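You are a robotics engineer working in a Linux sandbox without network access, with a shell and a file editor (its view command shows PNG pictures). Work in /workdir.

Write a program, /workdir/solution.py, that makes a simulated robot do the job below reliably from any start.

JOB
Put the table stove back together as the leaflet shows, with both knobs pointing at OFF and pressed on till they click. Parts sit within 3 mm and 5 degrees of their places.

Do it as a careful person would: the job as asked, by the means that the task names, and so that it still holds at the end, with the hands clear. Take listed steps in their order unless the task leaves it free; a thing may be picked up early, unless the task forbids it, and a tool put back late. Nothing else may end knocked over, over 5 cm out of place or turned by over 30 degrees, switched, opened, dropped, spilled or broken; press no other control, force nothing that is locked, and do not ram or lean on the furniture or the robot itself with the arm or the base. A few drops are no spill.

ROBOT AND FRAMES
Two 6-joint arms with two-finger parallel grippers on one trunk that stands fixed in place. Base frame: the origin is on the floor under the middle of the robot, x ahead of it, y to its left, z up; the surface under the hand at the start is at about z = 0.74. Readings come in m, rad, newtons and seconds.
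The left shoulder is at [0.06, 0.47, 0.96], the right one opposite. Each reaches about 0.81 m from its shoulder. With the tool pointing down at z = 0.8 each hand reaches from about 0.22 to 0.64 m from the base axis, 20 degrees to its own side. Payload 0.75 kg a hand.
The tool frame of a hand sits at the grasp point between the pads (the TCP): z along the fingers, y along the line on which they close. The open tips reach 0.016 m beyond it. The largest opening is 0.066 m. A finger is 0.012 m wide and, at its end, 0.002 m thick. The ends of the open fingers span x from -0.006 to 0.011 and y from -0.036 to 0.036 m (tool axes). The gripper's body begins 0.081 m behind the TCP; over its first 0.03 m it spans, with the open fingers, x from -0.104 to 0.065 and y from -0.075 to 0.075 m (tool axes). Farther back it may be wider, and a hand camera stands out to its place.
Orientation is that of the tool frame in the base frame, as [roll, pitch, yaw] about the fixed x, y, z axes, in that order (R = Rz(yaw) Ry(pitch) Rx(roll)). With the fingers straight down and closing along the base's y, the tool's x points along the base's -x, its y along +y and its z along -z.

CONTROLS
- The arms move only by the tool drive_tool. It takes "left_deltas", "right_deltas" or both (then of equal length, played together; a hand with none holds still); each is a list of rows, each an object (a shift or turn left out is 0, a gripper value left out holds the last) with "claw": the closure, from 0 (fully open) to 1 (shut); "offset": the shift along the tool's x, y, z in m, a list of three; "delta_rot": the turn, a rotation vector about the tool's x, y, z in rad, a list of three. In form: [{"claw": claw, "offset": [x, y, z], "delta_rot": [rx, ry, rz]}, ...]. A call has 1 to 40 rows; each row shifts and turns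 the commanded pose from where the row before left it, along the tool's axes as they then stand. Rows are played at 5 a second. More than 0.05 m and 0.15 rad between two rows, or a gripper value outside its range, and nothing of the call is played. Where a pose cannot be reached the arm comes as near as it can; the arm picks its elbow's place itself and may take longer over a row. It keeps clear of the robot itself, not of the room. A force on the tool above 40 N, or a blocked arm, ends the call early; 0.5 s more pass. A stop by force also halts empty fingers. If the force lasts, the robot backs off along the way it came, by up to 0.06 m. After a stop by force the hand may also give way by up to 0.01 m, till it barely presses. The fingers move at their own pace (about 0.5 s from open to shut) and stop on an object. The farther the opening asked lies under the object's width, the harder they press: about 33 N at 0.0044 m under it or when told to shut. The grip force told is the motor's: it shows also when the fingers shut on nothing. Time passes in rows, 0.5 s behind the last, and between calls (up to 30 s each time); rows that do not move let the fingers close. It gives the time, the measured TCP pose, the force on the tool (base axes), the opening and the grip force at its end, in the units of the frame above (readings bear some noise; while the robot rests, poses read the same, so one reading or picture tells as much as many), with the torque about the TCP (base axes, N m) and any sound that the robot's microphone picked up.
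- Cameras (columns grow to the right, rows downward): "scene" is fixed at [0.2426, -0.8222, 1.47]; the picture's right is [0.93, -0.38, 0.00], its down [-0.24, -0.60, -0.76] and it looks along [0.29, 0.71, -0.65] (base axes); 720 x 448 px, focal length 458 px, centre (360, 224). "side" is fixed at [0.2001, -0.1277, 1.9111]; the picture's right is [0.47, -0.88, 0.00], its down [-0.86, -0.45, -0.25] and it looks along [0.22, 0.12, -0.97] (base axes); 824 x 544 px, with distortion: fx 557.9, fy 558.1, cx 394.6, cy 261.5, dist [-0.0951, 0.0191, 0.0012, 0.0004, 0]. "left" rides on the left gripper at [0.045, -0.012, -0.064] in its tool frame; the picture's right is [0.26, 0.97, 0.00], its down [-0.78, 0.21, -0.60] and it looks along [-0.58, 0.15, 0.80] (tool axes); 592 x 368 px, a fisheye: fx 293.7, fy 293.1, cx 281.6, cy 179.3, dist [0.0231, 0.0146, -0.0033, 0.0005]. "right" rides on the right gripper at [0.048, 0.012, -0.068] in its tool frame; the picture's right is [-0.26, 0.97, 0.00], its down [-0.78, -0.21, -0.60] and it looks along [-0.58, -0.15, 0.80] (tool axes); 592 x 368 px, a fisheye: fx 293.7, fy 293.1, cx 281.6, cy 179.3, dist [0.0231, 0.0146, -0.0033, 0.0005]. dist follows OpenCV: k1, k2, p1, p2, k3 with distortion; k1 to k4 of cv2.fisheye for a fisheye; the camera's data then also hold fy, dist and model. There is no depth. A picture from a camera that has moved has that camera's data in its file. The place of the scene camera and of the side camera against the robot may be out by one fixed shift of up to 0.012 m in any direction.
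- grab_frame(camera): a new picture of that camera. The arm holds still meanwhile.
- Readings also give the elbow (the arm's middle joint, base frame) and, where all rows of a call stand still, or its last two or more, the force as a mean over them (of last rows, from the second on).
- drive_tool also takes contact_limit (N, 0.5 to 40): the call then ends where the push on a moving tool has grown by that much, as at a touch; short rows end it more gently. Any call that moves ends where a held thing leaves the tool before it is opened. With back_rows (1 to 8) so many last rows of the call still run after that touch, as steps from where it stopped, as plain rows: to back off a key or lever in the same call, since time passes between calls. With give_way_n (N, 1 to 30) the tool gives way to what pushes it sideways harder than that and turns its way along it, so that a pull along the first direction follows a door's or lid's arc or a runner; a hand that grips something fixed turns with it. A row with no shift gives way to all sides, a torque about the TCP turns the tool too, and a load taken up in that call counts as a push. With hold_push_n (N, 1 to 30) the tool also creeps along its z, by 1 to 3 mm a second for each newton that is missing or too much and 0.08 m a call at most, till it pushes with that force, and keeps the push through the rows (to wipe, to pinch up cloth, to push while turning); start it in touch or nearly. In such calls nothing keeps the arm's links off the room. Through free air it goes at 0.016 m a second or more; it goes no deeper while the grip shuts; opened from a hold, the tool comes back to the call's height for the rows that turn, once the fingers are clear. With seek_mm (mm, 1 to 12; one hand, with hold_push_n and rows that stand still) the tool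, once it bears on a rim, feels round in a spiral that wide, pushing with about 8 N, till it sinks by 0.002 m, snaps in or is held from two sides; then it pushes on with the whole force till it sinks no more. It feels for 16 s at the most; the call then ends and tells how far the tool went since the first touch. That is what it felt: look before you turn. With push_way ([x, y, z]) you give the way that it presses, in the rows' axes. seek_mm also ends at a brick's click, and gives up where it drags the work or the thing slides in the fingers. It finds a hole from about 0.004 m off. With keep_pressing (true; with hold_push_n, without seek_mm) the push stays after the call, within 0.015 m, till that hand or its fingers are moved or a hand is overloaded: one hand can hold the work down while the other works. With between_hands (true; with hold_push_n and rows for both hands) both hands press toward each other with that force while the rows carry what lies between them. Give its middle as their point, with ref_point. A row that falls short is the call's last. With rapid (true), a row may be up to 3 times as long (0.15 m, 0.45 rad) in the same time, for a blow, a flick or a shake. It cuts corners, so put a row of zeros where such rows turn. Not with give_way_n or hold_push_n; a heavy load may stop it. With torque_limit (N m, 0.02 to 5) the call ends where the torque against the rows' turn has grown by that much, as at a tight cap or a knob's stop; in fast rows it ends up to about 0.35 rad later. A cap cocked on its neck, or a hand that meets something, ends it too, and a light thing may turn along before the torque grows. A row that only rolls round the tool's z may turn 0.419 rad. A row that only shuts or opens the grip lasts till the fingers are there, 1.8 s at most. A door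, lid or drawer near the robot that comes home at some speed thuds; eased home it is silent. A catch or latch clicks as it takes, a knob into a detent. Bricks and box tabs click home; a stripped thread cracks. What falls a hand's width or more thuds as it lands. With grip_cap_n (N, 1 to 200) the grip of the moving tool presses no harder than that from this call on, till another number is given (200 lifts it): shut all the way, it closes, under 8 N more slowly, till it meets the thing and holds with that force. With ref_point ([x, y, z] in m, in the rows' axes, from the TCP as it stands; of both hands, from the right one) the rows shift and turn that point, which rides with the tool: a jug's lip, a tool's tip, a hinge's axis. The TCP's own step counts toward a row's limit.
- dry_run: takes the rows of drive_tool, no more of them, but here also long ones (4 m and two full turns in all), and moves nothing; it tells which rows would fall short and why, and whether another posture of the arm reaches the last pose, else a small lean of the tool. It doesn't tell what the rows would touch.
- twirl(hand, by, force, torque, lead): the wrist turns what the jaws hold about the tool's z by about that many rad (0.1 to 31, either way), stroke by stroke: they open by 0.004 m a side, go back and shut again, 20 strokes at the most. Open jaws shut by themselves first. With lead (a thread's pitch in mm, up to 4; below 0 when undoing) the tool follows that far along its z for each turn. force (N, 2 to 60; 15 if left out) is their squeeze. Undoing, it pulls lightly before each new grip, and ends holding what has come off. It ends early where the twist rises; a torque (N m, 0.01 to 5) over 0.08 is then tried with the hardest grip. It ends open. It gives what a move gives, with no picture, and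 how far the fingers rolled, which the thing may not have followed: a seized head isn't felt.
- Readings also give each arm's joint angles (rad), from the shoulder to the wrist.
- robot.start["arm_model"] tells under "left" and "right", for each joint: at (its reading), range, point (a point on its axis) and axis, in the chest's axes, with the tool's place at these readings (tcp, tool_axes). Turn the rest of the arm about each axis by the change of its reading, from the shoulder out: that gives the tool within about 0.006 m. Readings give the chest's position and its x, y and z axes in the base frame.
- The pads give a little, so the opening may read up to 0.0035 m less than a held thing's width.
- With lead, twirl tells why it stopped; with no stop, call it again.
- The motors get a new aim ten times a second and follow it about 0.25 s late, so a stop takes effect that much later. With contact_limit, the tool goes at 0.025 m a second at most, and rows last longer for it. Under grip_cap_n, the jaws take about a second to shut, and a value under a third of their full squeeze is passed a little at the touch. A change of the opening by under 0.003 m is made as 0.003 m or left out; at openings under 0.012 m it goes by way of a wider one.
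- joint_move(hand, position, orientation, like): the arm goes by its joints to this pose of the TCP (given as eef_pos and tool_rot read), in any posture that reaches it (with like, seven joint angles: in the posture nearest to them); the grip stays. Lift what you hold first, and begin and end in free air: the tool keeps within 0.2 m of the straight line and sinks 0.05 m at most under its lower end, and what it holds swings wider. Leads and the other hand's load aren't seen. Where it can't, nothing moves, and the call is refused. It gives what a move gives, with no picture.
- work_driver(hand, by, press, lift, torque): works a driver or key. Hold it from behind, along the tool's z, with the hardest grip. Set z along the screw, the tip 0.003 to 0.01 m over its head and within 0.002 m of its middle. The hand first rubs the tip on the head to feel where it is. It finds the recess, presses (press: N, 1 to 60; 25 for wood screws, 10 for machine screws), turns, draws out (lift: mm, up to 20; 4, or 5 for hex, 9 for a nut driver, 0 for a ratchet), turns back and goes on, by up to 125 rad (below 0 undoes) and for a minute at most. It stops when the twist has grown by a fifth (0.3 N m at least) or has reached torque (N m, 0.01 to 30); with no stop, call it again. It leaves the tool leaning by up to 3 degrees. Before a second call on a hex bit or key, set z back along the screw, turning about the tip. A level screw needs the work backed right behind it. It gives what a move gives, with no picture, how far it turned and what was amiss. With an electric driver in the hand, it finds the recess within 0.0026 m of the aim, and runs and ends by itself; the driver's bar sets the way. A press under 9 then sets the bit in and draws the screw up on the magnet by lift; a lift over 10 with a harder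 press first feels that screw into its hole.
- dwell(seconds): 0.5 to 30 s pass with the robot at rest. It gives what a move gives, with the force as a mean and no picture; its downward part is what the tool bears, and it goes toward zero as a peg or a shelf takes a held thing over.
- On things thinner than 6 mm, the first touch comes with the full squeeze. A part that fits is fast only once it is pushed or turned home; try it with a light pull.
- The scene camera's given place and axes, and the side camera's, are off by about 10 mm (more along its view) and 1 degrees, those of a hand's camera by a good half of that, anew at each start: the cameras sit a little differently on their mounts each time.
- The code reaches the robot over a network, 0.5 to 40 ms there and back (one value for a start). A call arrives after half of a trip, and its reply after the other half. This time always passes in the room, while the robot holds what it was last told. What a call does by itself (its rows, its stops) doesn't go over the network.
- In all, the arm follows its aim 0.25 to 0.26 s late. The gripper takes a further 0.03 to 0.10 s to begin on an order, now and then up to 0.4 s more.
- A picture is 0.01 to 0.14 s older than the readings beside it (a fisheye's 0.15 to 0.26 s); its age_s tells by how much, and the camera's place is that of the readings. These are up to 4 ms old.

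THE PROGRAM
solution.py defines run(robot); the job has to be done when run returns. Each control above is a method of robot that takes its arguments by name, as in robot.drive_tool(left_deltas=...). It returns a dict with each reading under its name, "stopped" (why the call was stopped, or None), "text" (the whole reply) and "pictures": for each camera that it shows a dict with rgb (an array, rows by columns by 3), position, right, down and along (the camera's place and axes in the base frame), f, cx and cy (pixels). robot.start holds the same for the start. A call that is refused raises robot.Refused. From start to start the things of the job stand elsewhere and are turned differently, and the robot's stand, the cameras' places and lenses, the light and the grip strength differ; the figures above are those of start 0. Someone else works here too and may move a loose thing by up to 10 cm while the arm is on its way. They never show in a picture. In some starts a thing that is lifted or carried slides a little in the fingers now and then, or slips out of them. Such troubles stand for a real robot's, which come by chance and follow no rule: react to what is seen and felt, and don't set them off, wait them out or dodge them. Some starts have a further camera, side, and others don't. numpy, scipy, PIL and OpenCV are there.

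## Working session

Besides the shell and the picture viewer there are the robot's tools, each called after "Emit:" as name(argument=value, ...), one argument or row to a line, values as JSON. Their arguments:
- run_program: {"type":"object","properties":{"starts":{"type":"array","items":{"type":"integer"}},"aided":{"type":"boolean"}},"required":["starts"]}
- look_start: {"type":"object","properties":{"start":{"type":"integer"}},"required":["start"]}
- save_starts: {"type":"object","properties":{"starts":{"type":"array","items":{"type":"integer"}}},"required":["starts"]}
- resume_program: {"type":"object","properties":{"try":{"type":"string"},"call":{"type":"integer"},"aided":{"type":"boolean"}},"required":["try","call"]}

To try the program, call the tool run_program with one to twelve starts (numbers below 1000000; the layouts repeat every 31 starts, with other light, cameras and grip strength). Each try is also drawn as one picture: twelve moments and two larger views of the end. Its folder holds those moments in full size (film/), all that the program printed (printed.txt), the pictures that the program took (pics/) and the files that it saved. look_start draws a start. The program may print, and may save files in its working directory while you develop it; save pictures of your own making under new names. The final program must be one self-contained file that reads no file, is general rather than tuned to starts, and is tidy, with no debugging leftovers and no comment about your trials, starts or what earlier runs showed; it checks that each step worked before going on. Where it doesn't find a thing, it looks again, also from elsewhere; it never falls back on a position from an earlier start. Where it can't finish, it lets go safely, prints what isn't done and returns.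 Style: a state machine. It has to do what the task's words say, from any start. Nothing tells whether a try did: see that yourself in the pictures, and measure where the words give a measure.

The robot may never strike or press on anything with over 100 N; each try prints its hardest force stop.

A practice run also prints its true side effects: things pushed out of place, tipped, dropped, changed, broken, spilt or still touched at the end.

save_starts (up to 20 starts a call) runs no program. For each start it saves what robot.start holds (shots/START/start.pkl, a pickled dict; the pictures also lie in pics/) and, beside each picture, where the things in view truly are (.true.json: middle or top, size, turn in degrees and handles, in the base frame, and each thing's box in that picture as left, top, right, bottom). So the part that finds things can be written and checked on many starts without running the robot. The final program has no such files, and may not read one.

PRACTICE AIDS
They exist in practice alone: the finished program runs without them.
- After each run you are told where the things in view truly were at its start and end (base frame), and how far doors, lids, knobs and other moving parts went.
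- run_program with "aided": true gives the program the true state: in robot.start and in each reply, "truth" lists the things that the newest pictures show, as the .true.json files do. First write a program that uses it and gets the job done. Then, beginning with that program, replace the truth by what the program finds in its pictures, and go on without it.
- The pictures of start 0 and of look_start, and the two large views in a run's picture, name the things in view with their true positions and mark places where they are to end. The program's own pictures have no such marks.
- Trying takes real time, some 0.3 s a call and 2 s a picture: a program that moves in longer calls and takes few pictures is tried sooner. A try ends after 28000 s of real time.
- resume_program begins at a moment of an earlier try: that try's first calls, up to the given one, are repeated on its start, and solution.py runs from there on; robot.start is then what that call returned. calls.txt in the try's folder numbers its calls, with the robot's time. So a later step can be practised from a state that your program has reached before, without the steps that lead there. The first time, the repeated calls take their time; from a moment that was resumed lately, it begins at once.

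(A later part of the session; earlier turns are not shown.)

```bash
cd /workdir/runs; ls 034_start105/pics | grep png | tr '\n' ' '; echo; awk '$1>=195 && $1<=240' 034_start102/calls.txt | tr '\n' ';'; echo; cat /workdir/dev/hooks.py | head -120; cat /workdir/dev/show.py
```

```text
000_left.png 000_right.png 000_scene.png 000_side.png 009_left.png 016_left.png 022_left.png 028_left.png 034_left.png 043_right.png 049_right.png 055_right.png 061_right.png 067_right.png 072_right.png 077_right.png 081_right.png 086_right.png 091_right.png 098_left.png 102_left.png 107_left.png 111_left.png 116_left.png 122_left.png 131_left.png 138_left.png 151_left.png 157_left.png 176_left.png 192_left.png 199_right.png 208_right.png 215_right.png 228_right.png 233_right.png 241_left.png 251_left.png 257_left.png 272_left.png 280_right.png 287_right.png 293_right.png 321_right.png 328_left.png 340_left.png 348_left.png 352_left.png 357_left.png 372_left.png 378_left.png 391_left.png 398_right.png 411_right.png 417_right.png 427_right.png 435_left.png 449_left.png 456_left.png 471_left.png 478_right.png 489_right.png 495_right.png 507_right.png 515_left.png 520_left.png 524_left.png 529_left.png 542_left.png 547_left.png 581_left.png 585_left.png 592_right.png 603_right.png 608_right.png 632_right.png 640_left.png 644_left.png 651_right.png 655_right.png 
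195 325.6 s drive_tool;196 326.7 s drive_tool;197 328.0 s drive_tool;198 329.4 s drive_tool;199 330.7 s drive_tool;200 332.0 s drive_tool;201 333.3 s drive_tool;202 334.6 s drive_tool;203 335.9 s drive_tool;204 337.0 s drive_tool;205 338.8 s drive_tool;206 340.5 s drive_tool;207 342.2 s drive_tool;208 342.9 s drive_tool;209 343.9 s dwell;210 343.9 s grab_frame;211 345.2 s drive_tool;212 349.9 s drive_tool;213 350.8 s drive_tool;214 356.4 s drive_tool;215 357.3 s drive_tool;216 358.3 s dwell;217 358.3 s grab_frame;218 360.3 s drive_tool;219 361.4 s drive_tool;220 362.6 s drive_tool;221 363.7 s drive_tool;222 365.4 s drive_tool;223 366.5 s drive_tool;224 367.9 s drive_tool;225 369.6 s drive_tool;226 372.1 s drive_tool;227 374.2 s drive_tool;228 375.3 s drive_tool;229 379.3 s drive_tool;230 380.2 s drive_tool;231 381.2 s dwell;232 381.3 s grab_frame;233 386.5 s drive_tool;234 387.4 s drive_tool;235 388.4 s dwell;236 388.4 s grab_frame;237 391.0 s drive_tool;238 395.2 s drive_tool;239 396.1 s drive_tool;240 397.1 s dwell;


import pickle, time
np.set_printoptions(suppress=True, precision=1, linewidth=200)
LOG = dict(lines=[], pics=[], keeps=[]); JOB = []
NAMES = {'small cap': 'small burner cap', 'large cap': 'large burner cap', 'knob': 'stove knob'}
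def note(*a, quiet=False):
    t = JOB[0].arms[0].reply['time'] if JOB else 0
    if JOB: t = max(x.reply['time'] for x in JOB[0].arms)
    LOG['lines'].append(f'{t:5.0f} p{len(LOG["pics"])-1} ' + ' '.join(str(x) for x in a))
def keep(view, kind, place, tag):
    LOG['keeps'].append(dict(pic=view.index, kind=getattr(kind, 'name', 'stove'), place=place, tag=tag, camera=view.camera))
def note_fit(job, part, found, tag):
    c = apply(inverse(job.room.stove) @ found.place, part.kind.middle) * 1000
    o = f'  {tag} {part} s{found.score:.2f} q{found.quality:.2f}/{found.met} at {c} tilt {tilt_of(found.place)/DEG:.0f}'
    if part.place is not None and tag != 'adopt': o += f' moved {(apply(found.place, part.kind.middle) - apply(part.place, part.kind.middle))*1000}'
    note(o); LOG['keeps'].append(dict(pic=len(LOG['pics'])-1, kind=part.kind.name, place=found.place, tag=tag))
def true_of(job, view, kind, near):
    T = LOG['pics'][view.index]['truth']
    if not T: return ''
    st = [t for t in T if t['name'] == 'table stove']
    if st: LOG['true_stove'] = pose([*st[0]['centre'][:2], STOVE_Z], rot_z((st[0]['yaw'] + 90) * DEG))
    if 'true_stove' not in LOG: return ''
    S = LOG['true_stove']; c = apply(inverse(job.room.stove) @ near, kind.middle)
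    ts = [t for t in T if t['name'] == NAMES.get(kind.name, kind.name)]
    if not ts: return ' TRUE none'
    t = min(ts, key=lambda t: norm(apply(inverse(S), t['centre']) - c))
    return f" TRUE {(apply(inverse(S), t['centre']) - c) * 1000} tilt {t['tilt']} yaw {wrap((t['yaw'] + 90) * DEG - yaw_of(S)) / DEG:.0f} z {(t['foot_top_z'][0] - STOVE_Z) * 1000:.0f}"
def note_after(job, view, found):
    k = job.part.kind; g = job.plan.goal; S = inverse(job.room.stove)
    off = (apply(S @ found.place, k.height * UP) - apply(S @ (job.part.seat(job.room.stove) if job.plan.final else g), k.height * UP)) * 1000
    note(f'  after q{found.quality:.2f}/{found.met} {off} tilt {tilt_of(found.place)/DEG:.1f} yaw {yaw_of(S @ found.place)/DEG:.1f}' + true_of(job, view, k, job.part.seat(job.room.stove) if job.plan.final else g))
    keep(view, k, found.place, 'after')
_view_of = Arm.view_of
def view_of(self, reply):
    v = _view_of(self, reply); v.index = len(LOG['pics'])
    p = dict(reply['pictures'][self.name]); p['rgb'] = cv2.imencode('.png', p['rgb'])[1]
    LOG['pics'].append(dict(pic=p, arm=self.name, opening=self.opening, camera=v.camera, mount=self.mount, joints=v.joints, stove=JOB[0].room.stove if JOB else None, truth=reply.get('truth')))
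    return v
Arm.view_of = view_of
_read = Arm.read
def read(self, reply):
    _read(self, reply)
    if reply.get('stopped') or reply.get('heard'): note('  !!', self.name, reply.get('stopped'), reply.get('heard'))
Arm.read = read
def run(robot):
    job = Job(robot); JOB.append(job); t0 = time.process_time()
    try:
        job.run()
    finally:
        LOG['stove'] = job.room.stove; LOG['arms'] = {a.name: (a.errors, a.mount, a.told_mount) for a in job.arms}
        LOG['parts'] = [(str(p), p.place, p.seated, p.tries) for p in job.room.parts]
        open('notes.txt', 'w').write('\n'.join(LOG['lines']) + '\n'); pickle.dump(LOG, open('log.pkl', 'wb'))
        print('tries', [p.tries for p in job.room.parts], f'cpu {time.process_time()-t0:.0f}')
exec(open('/workdir/dev/t_lib.py').read())
ims=[];labels=[]; args=[a for a in sys.argv[1:] if a!='-c']; L=None
for a in args:
    if 'start' in a: L=load(a); continue
    i=int(a); v=getview(L,i); im=None; ks=[k for k in L['keeps'] if k['pic']==i and k['tag']!='adopt']
    if '-c' in sys.argv and ks:
        k=ks[0]; im=crop(v,KINDS[k['kind']].shape,k['place'],400,30)
    else:
        for k,col in zip(ks,[(0,255,0),(0,255,255),(255,0,0)]*5): im=draw(v,KINDS[k['kind']].shape if k['kind']!='stove' else stove_shape(),k['place'],im,col)
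    ims.append(im if im is not None else (255*(v.image/255.).clip(0,1)**.7).astype('uint8')); labels.append(f'{i} '+' '.join(k['tag'] for k in ks))
sheet(ims,'/tmp/a.png',cols=(4 if '-c' in sys.argv else 2 if len(ims)<5 else 3),labels=labels,scale=1 if len(ims)<5 or '-c' in sys.argv else .85)
```

```bash
cd /workdir/runs; cat > /workdir/dev/sh.py <<'EOF'
import sys, cv2, numpy as np, glob
run=sys.argv[1]; ims=[]
for n in sys.argv[2:]:
    f=glob.glob(f'/workdir/runs/{run}/pics/{int(n):03d}_*.png')[0]; im=cv2.imread(f); cv2.putText(im,n,(5,20),0,.6,(0,255,0),2); ims.append(im)
c=3 if len(ims)>4 else 2
while len(ims)%c: ims.append(0*ims[0])
cv2.imwrite('/tmp/a.png',np.vstack([np.hstack(ims[i:i+c]) for i in range(0,len(ims),c)]))
EOF
python /workdir/dev/sh.py 034_start105 328 340 348 352 357 372 378 391 640
```

```text
(no output)
```

View /tmp/a.png

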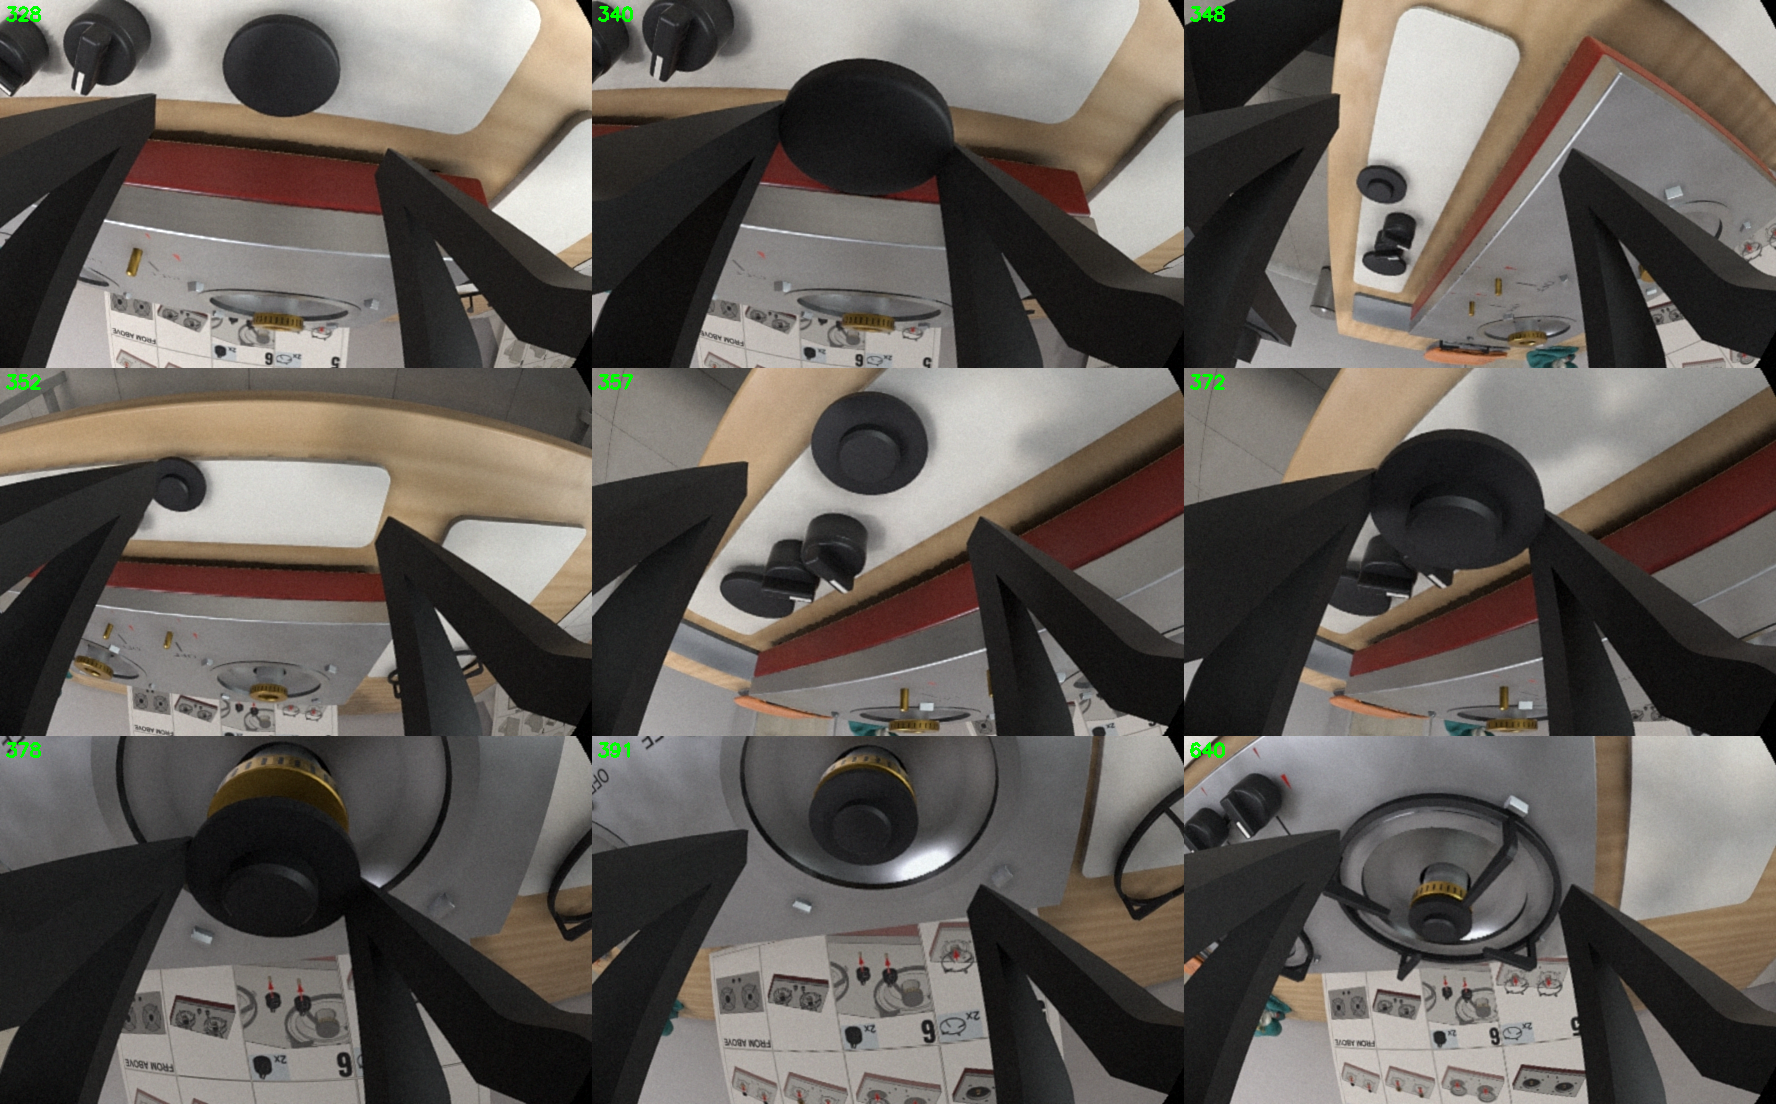

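```bash
cd /workdir/runs; python /workdir/dev/sh.py 034_start102 250 266 270 276 281 289; awk '$1>=215 && $1<=250' 034_start102/calls.txt | tr '\n' ';'; cat 034_start102/printed.txt
```

```text
215 357.3 s drive_tool;216 358.3 s dwell;217 358.3 s grab_frame;218 360.3 s drive_tool;219 361.4 s drive_tool;220 362.6 s drive_tool;221 363.7 s drive_tool;222 365.4 s drive_tool;223 366.5 s drive_tool;224 367.9 s drive_tool;225 369.6 s drive_tool;226 372.1 s drive_tool;227 374.2 s drive_tool;228 375.3 s drive_tool;229 379.3 s drive_tool;230 380.2 s drive_tool;231 381.2 s dwell;232 381.3 s grab_frame;233 386.5 s drive_tool;234 387.4 s drive_tool;235 388.4 s dwell;236 388.4 s grab_frame;237 391.0 s drive_tool;238 395.2 s drive_tool;239 396.1 s drive_tool;240 397.1 s dwell;241 397.1 s grab_frame;242 400.7 s drive_tool;243 404.0 s drive_tool;244 404.9 s drive_tool;245 405.9 s dwell;246 405.9 s grab_frame;247 406.9 s drive_tool;248 413.1 s drive_tool;249 414.0 s drive_tool;250 418.1 s drive_tool;right large burner: stopped in row 6 (right hand): the held thing left the tool; the commanded pose is now the measured one
not done: the right large burner is not in its place
not done: the left small cap is not in its place
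not done: the right large cap is not in its place
not done: the left pan support is not in its place
not done: the right pan support is not in its place
not done: the left knob is not in its place
not done: the right knob is not in its place
```

View /tmp/a.png

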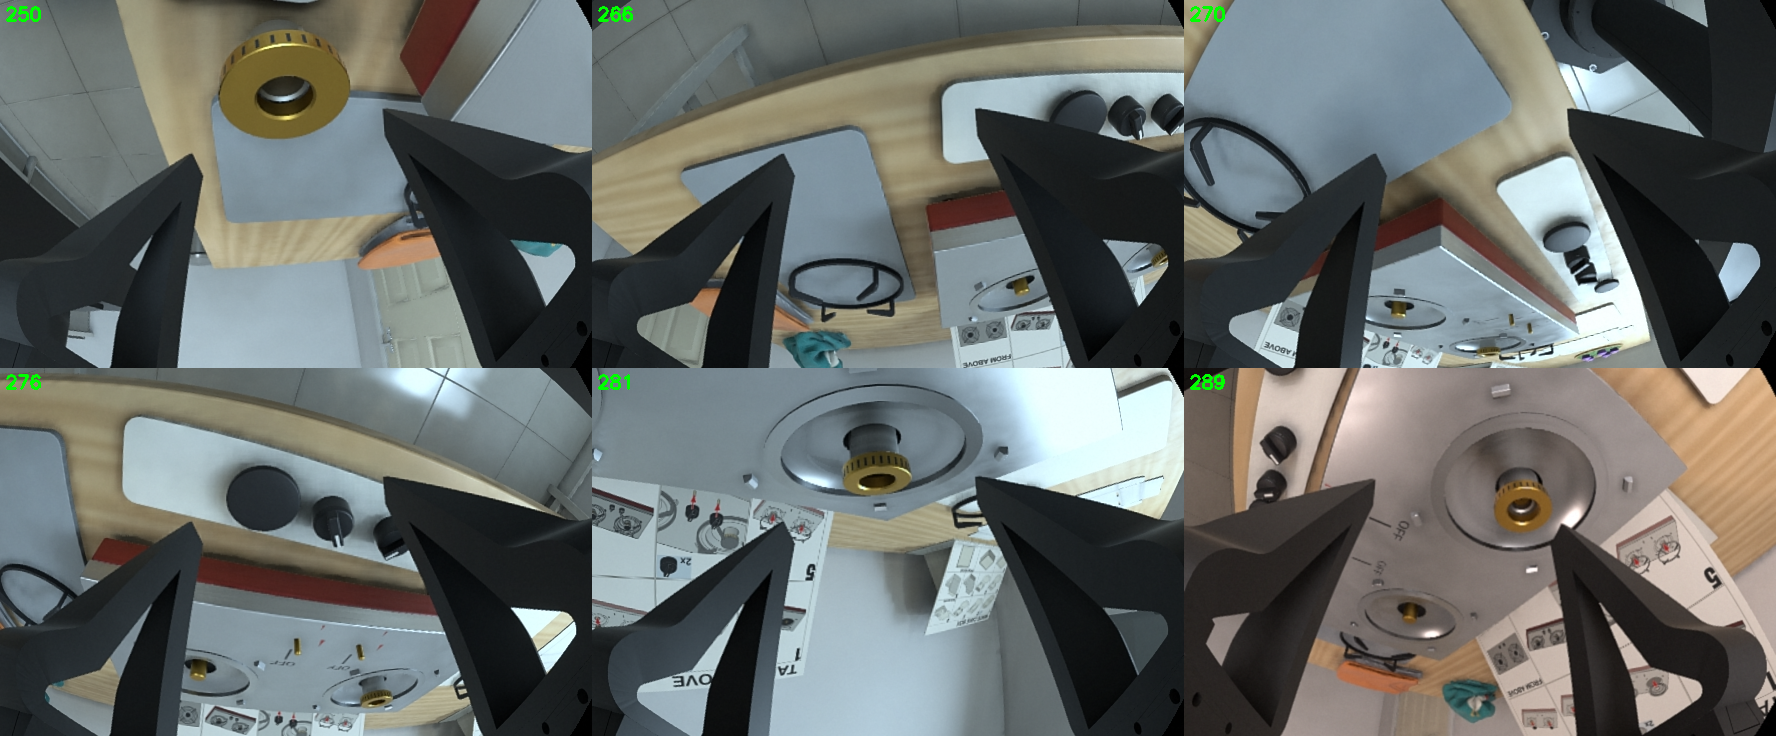

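```bash
cd /workdir/runs; for d in 02[0-9]_* 03[0-2]_*; do if [ -f $d/notes.txt ] && grep -q "left the tool\|slipped out" $d/notes.txt; then echo "== $d"; grep -n -B3 -A12 "left the tool\|slipped out" $d/notes.txt | grep -i "closed\|left the tool\|slipped\|adopt\| pre \|load" | cut -c1-190 | head -9; fi; done; ls -d 0[23]*_start* | wc -l
```

```text
== 021_start2
136-  510 p46   closed 56.8 29
137:  512 p46   !! right stopped in row 5 (right hand): the held thing left the tool; the commanded pose is now the measured one None
141-  528 p48   adopt right large cap s0.72 q0.83/86 at [-194.2  -89.3  -54.4] tilt 1
144-  535 p49   pre right large cap s0.61 q0.81/38 at [-194.2  -89.1  -54.1] tilt 1 moved [-0.   0.3  0.3]
148-  541 p49   closed 56.6 29
149-  545 p50   load w 56.6 q0.71/30 [ 0.6 -0.8  0.1 -7.9  2.9 -0. ]  TRUE [0.2 0.1 1.1] tilt 0 yaw 3 z -15
== 022_start11
117-  471 p42   closed 44.5 33 [-1.  -1.  -0.9]
118:  474 p42   !! left stopped in row 6 (left hand): the held thing left the tool; the commanded pose is now the measured one None
119:  474 p42   TROUBLE stopped in row 6 (left hand): the held thing left the tool; the commanded pose is now the measured one
123-  490 p44   adopt left small cap s0.87 q1.00/104 at [-217.5   90.9  -54.2] tilt 0
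126-  499 p45   pre left small cap s0.78 q1.00/52 at [-216.9   90.7  -53.9] tilt 1 moved [ 0.6 -0.1  0.3]
129-  507 p45   closed 44.7 32 [0.1 0.  0.4]
130-  512 p46   load w 44.7 q0.92/36 [ 0.2  1.   0.4 15.   0.6]  TRUE [ 1.1 -0.4  0.7] tilt 0 yaw -5 z -16
== 022_start14
135-  520 p46   closed 4.4 32 [-0.4  0.6  0.8]
136:  524 p46   !! left stopped in row 5 (left hand): the held thing left the tool; the commanded pose is now the measured one None
137:  524 p46   TROUBLE stopped in row 5 (left hand): the held thing left the tool; the commanded pose is now the measured one
141-  540 p48   adopt left pan support s0.82 q0.86/297 at [122.5 432.2 -41. ] tilt 4
144-  546 p49   pre left pan support s0.72 q0.83/81 at [121.9 432.3 -41. ] tilt 4 moved [-0.6  0.1  0. ]
147-  555 p49   closed 4.4 32 [ 0.5 -0.1  1.5]
148-  559 p50   load w 4.4 q0.94/48 [-0.  -0.4  0.2 -3.5 -7. ]  TRUE [ 1.3 -0.2 -2.1] tilt 6 yaw -56 z -37
== 023_start11
88-  401 p38   closed 44.5 33 [-0.2  0.1  0.7]
89:  405 p38   !! left stopped in row 6 (left hand): the held thing left the tool; the commanded pose is now the measured one None
90:  405 p38   TROUBLE stopped in row 6 (left hand): the held thing left the tool; the commanded pose is now the measured one
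94-  417 p40   adopt left small burner s0.82 q0.90/141 at [-103.3  192.2   20.2] tilt 1
97-  427 p41   pre left small burner s0.72 q0.88/60 at [-102.8  192.2   19.7] tilt 1 moved [ 0.5 -0.  -0.5]
100-  437 p41   closed 45.0 33 [0.2 0.8 0.8]
101-  441 p42   load w 45.0 q0.83/50 [-0.2  0.5  1.3  6.   3.5]  TRUE [ 1.1  0.3 -0.3] tilt 0 yaw 136 z 45
== 023_start9
137-  520 p46   closed 4.6 31 [-0.6  0.6 -0.4]
138-  524 p47   load w 4.6 q0.94/67 [ 0.3 -0.4 -0.   0.4 -7.5]  TRUE [ 5.1 -0.6 -0.3] tilt 5 yaw -39 z -35
140:  528 p47   !! left stopped in row 13 (left hand): the held thing left the tool; the commanded pose is now the measured one None
141:  528 p47   TROUBLE stopped in row 13 (left hand): the held thing left the tool; the commanded pose is now the measured one
145-  543 p49   adopt left pan support s0.76 q0.81/201 at [ 11.6 349.2 -40.8] tilt 0
148-  549 p50   pre left pan support s0.71 q0.79/110 at [ 11.  348.7 -40.8] tilt 0 moved [-0.6 -0.5 -0. ]
151-  556 p50   closed 4.6 31 [ 0.2  0.1 -1.5]
152-  561 p51   load w 4.6 q0.96/68 [-0.1  0.   0.   3.4 -6.7]  TRUE [ 4.1 -0.7 -0.3] tilt 1 yaw -64 z -20
== 028_start13
164-  582 p54   closed 4.4 33 [ 0.3 -0.5  1.4]
165-  586 p55   load w 4.4 q0.96/46 [-0.2  0.7  0.3  3.8 -2.1]  TRUE [ 0.9  0.2 -0.8] tilt 5 yaw 12 z -31
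167:  588 p55   !! left stopped in row 6 (left hand): the held thing left the tool; the commanded pose is now the measured one None
168:  588 p55   TROUBLE stopped in row 6 (left hand): the held thing left the tool; the commanded pose is now the measured one
172-  604 p57   adopt left pan support s0.82 q0.85/297 at [ 44.4 447.5 -40.5] tilt 0
175-  610 p58   pre left pan support s0.77 q0.90/75 at [ 44.2 447.4 -40.4] tilt 0 moved [-0.2 -0.1  0.1]
178-  618 p58   closed 4.4 33 [-0.2  0.5  0.2]
179-  623 p59   load w 4.4 q0.94/47 [-0.6  0.4 -0.4  2.  -2.8]  TRUE [ 1.2  0.1 -0.7] tilt 1 yaw 5 z -26
== 030_start20
125-  476 p44   closed 56.7 34 [-0.8 -0.5  0.5]
126-  481 p45   load w 56.7 q0.55/33 [ 0.9 -0.2  0.7 -2.2 -8.5]  TRUE [0.8 0.2 0.7] tilt 0 yaw -1 z -15
128:  483 p45   !! right stopped in row 4 (right hand): the held thing left the tool; the commanded pose is now the measured one None
129:  483 p45   TROUBLE stopped in row 4 (right hand): the held thing left the tool; the commanded pose is now the measured one
133-  499 p47   adopt right large cap s0.77 q0.85/124 at [-201.4  -95.1  -54.1] tilt 1
136-  506 p48   pre right large cap s0.70 q0.86/59 at [-201.6  -95.4  -53.4] tilt 1 moved [-0.2 -0.3  0.7]
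139-  512 p48   closed 56.7 33 [ 0.5 -0.5  0.3]
140-  516 p49   load w 56.7 q0.56/33 [  0.   -0.4   0.1   6.2 -10.6]  TRUE [ 0.8 -0.1  0.8] tilt 0 yaw -1 z -15
165:  577 p53   !! left stopped in row 3 (left hand): the held thing left the tool; the commanded pose is now the measured one None
== 030_start25
71-  305 p32   closed 44.8 33 [-0.1  0.6 -1.1]
72:  309 p32   !! left stopped in row 6 (left hand): the held thing left the tool; the commanded pose is now the measured one None
73:  309 p32   TROUBLE stopped in row 6 (left hand): the held thing left the tool; the commanded pose is now the measured one
77-  328 p34   adopt left small burner s0.68 q0.75/117 at [-215.3  162.5  -40.2] tilt 1
80-  335 p35   pre left small burner s0.67 q0.82/58 at [-215.3  163.   -42.1] tilt 1 moved [ 0.   0.5 -1.9]
83-  342 p35   closed 43.7 33 [-0.2  0.1  0.2]
84-  347 p36   load w 43.7 q0.82/50 [-0.1  0.4  2.2 -0.2  3.9]  TRUE [ 1.1 -1.   0.9] tilt 0 yaw 105 z -16
209-  767 p63   closed 4.6 33 [ 0.7 -0.6  0.7]
210-  772 p64   load w 4.6 q0.93/51 [-0.2  0.1  0.1 -4.2 -4. ]  TRUE [ 0.5  0.5 -1.3] tilt 1 yaw 45 z -23
== 030_start29
94-  382 p37   closed 44.9 28 [0.4 0.3 0.5]
95-  386 p38   load w 44.9 q0.93/56 [-0.2  0.7  0.6 -0.1  5.2]  TRUE [ 1.2 -0.1 -0.2] tilt 0 yaw -46 z 43
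97:  389 p38   !! left stopped in row 10 (left hand): the held thing left the tool; the commanded pose is now the measured one None
98:  389 p38   TROUBLE stopped in row 10 (left hand): the held thing left the tool; the commanded pose is now the measured one
102-  404 p40   adopt left small burner s0.81 q0.89/135 at [ 11.3 143.    6.7] tilt 1
105-  412 p41   pre left small burner s0.74 q0.90/64 at [ 11.5 143.    6.1] tilt 0 moved [ 0.2  0.  -0.5]
108-  424 p41   closed 44.2 28 [-0.   0.6  0.9]
109-  429 p42   load w 44.2 q0.88/53 [ 0.4  0.3  0.5 -2.9  1.9]  TRUE [ 0.6  0.6 -0.7] tilt 1 yaw -53 z 25
== 031_start2
76-  333 p33   closed 43.8 28 [-0.5  0.3  0.1]
77:  337 p33   !! left stopped in row 5 (left hand): the held thing left the tool; the commanded pose is now the measured one None
78:  337 p33   TROUBLE stopped in row 5 (left hand): the held thing left the tool; the commanded pose is now the measured one
82-  357 p35   adopt left small burner s0.72 q0.79/120 at [-203.3  228.2  -45.4] tilt 15
85-  368 p36   pre left small burner s0.63 q0.74/61 at [-203.7  228.6  -44.3] tilt 16 moved [-0.4  0.4  1.1]
88-  379 p36   closed 44.7 29 [-0.6 -0.6  1.2]
89-  383 p37   load w 44.7 q0.93/63 [0.1 1.2 0.5 0.4 0.6]  TRUE [0.7 0.7 0.6] tilt 15 yaw -168 z -25
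== 032_start32
159-  617 p56   closed 4.6 33 [-1.  -0.5  0.1]
160-  622 p57   load w 4.6 q0.93/25 [-0.4 -0.2  0.3  3.1  2.3]  TRUE [ 2.2  0.3 -1.3] tilt 2 yaw 92 z -26
162:  624 p57   !! left stopped in row 5 (left hand): the held thing left the tool; the commanded pose is now the measured one None
163:  624 p57   TROUBLE stopped in row 5 (left hand): the held thing left the tool; the commanded pose is now the measured one
167-  637 p59   adopt left pan support s0.82 q0.86/299 at [ 59.3 346.4 -39.8] tilt 0
170-  642 p60   pre left pan support s0.74 q0.88/73 at [ 58.9 346.5 -39.7] tilt 0 moved [-0.4  0.   0.2]
173-  651 p60   closed 4.6 33 [0.1 1.  0.9]
174-  655 p61   load w 4.6 q0.96/26 [ 0.9 -0.4 -1.8  8.1 17.5]  TRUE [1.5 0.3 0.2] tilt 1 yaw 111 z -23
== 032_start34
76-  320 p33   closed 43.8 27 [ 0.  -0.7  0.7]
77:  324 p33   !! left stopped in row 6 (left hand): the held thing left the tool; the commanded pose is now the measured one None
78:  324 p33   TROUBLE stopped in row 6 (left hand): the held thing left the tool; the commanded pose is now the measured one
82-  338 p35   adopt left small burner s0.71 q0.79/110 at [-198.2  249.2  -47.7] tilt 80
85-  347 p36   pre left small burner s0.61 q0.75/50 at [-198.3  249.5  -48.9] tilt 80 moved [-0.   0.3 -1.2]
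88-  352 p36   closed 43.8 27 [ 0.9 -0.4  0.1]
89-  356 p37   load w 43.8 q0.71/34 [-0.6  0.1 -0.5  2.8 16.9]  TRUE [ 0.9 -0.9  1.2] tilt 80 yaw 12 z -38
== 032_start38
141-  539 p49   closed 56.8 33 [0.3 0.  0.4]
142:  542 p49   !! right stopped in row 6 (right hand): the held thing left the tool; the commanded pose is now the measured one None
143:  542 p49   TROUBLE stopped in row 6 (right hand): the held thing left the tool; the commanded pose is now the measured one
147-  557 p51   adopt right large cap s0.78 q0.86/126 at [-152.5 -319.5  -53.9] tilt 1
150-  565 p52   pre right large cap s0.56 q0.79/55 at [-152.2 -319.1  -53.3] tilt 2 moved [0.3 0.4 0.6]
153-  570 p52   closed 56.8 33 [-0.1  0.5 -0.3]
154-  574 p53   load w 56.8 q0.67/39 [-0.7 -0.4 -0.2 -5.5 -9.1]  TRUE [ 0.8 -0.3  1.1] tilt 0 yaw -16 z -15
== 032_start44
141-  536 p50   closed 56.8 30 [-0.1 -1.  -0.5]
142:  539 p50   !! right stopped in row 5 (right hand): the held thing left the tool; the commanded pose is now the measured one None
143:  539 p50   TROUBLE stopped in row 5 (right hand): the held thing left the tool; the commanded pose is now the measured one
147-  555 p52   adopt right large cap s0.59 q0.78/115 at [-197.   -83.3  -53.8] tilt 1
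150-  562 p53   pre right large cap s0.56 q0.69/48 at [-197.   -83.2  -53.8] tilt 1 moved [-0.   0.1  0. ]
153-  568 p53   closed 56.8 30 [-0.1  0.4  0.2]
154-  573 p54   load w 56.8 q0.56/34 [ 0.8  0.1 -0.3 -0.2 -5.3]  TRUE [ 0.8 -0.3  1.6] tilt 1 yaw 1 z -16
81
```

```bash
cd /workdir/dev; cat x5.py t_lib.py; cat n.sh
```

```text
_carry = Job.carry
DROPPED = set()
def carry(self):
    if self.part not in DROPPED:
        DROPPED.add(self.part); arm = self.arm
        arm.glide(shifted(arm.tool, 0.012 * UP), 0.008)
        arm.grip(min(arm.opening + (0.02 if self.part.kind is BOWL else 0.008), 0.066))
        if self.part.kind is BOWL: arm.glide(shifted(arm.tool, 0.03 * UP), 0.02)
        self.robot.dwell(seconds=1); arm.grip(0)
        raise Hindered('test drop')
    return _carry(self)
Job.carry = carry
import sys,pickle,time,os
for f in ('p1_geom','p2_shape','p3_view','p4_things','p5_arm','p6_room','p7_find'): exec(open(f'/workdir/dev/{f}.py').read())
sys.path.insert(0,'/workdir'); sys.path.insert(0,'/workdir/dev'); os.chdir('/workdir')
from summ2 import truth
from sheet import sheet
from dbg import draw,crop
np.set_printoptions(suppress=True,precision=1,linewidth=170)
NAMES={'drip bowl':'drip bowl','small burner':'small burner','large burner':'large burner','small cap':'small burner cap','large cap':'large burner cap','pan support':'pan support','knob':'stove knob'}
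def survey(s):
    d=pickle.load(open(f'runs/011_start{s}/survey.pkl','rb')); views=[]
    for n in ('left','right'):
        a=Arm.__new__(Arm); a.name=n; e,a.mount,a.told_mount=d['arms'][n]; a.set_errors(e)
        for p,o in d['raw'][n][6:]: a.opening=o; views.append(a.view_of({'pictures':{n:p}}))
    return views,d['stove']
class FakeArm(Arm):
    def __init__(s,n,e=None):
        s.name=n; s.set_errors(np.zeros(17) if e is None else e); s.home=pose([0.3,SHOULDERS[n][1],1.03],tool_axes(0)); s.joints=s.joints_for(s.home); s.opening=.066
def true_place(t,kind,way=None):
    yaw=(t['yaw']+90)*DEG; ax=rot_z(yaw)
    if t['tilt']: ax=rot_z(yaw if way is None else way)@rot_y(t['tilt']*DEG)@(rot_z(yaw-way) if way is not None else np.eye(3))
    return pose(np.array(t['centre'])-ax@kind.middle,ax)
def true_room(s,way=None):
    T=truth(s); r=Room(); st=[t for t in T if t['name']=='table stove'][0]; r.stove=pose([*st['centre'][:2],STOVE_Z],rot_z((st['yaw']+90)*DEG))
    for p in r.parts:
        t=max((t for t in T if t['name']==NAMES[p.kind.name]),key=lambda t:t['centre'][1]*(1 if p.side=='left' else -1)); p.place=true_place(t,p.kind,way)
    return r
def lean_of(T): return math.acos(-T[2,2])/DEG
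import glob
KINDS={k.name:k for k in (BOWL,*BURNERS.values(),*CAPS.values(),SUPPORT,KNOB)}
def load(run):
    d=f'/workdir/runs/{run}'; return pickle.load(open(d+'/log.pkl','rb'))
def getview(L,i):
    e=L['pics'][i]; p=dict(e['pic']); p['rgb']=cv2.imdecode(p['rgb'],1); v=View(p,e['opening']); v.camera=e['camera']; v.mask_fingers(e['mount']); v.tool=e['camera']@inverse(e['mount']); v.index=i; return v
def true_parts(L,i):
    """(kind, place, tilt) in the program's frame for the things in picture i (tilt direction unknown)"""
    T=L['pics'][i]['truth'] or []; st=[t for e in L['pics'] if e['truth'] for t in e['truth'] if t['name']=='table stove'][0]
    W=L['stove']@inverse(pose([st['centre'][0]+.0005,st['centre'][1],STOVE_Z],rot_z((st['yaw']+90)*DEG))); inv={v:k for k,v in NAMES.items()}
    return [(KINDS[inv[t['name']]],apply(W,t['centre']),t) for t in T if t['name'] in inv]
#!/bin/bash
# n.sh run [pattern]
for r in /workdir/runs/$1; do echo "== $r"; grep -v -E '   stove (left|right)|^ *[0-9]+ p[0-9-]+ (choose|approach|carry|let_go|withdraw|set_down|lay_bowl|press|survey|calibrate) |adopt' $r/notes.txt | awk '!(/  plan / && prev==$4$5$6){print} /  plan /{prev=$4$5$6}' | sed -E 's/^ *[0-9]+ //; s/ +/ /g; s/\[ /[/g; s/ \]/]/g' | grep -E "${2:-.}"; done
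```

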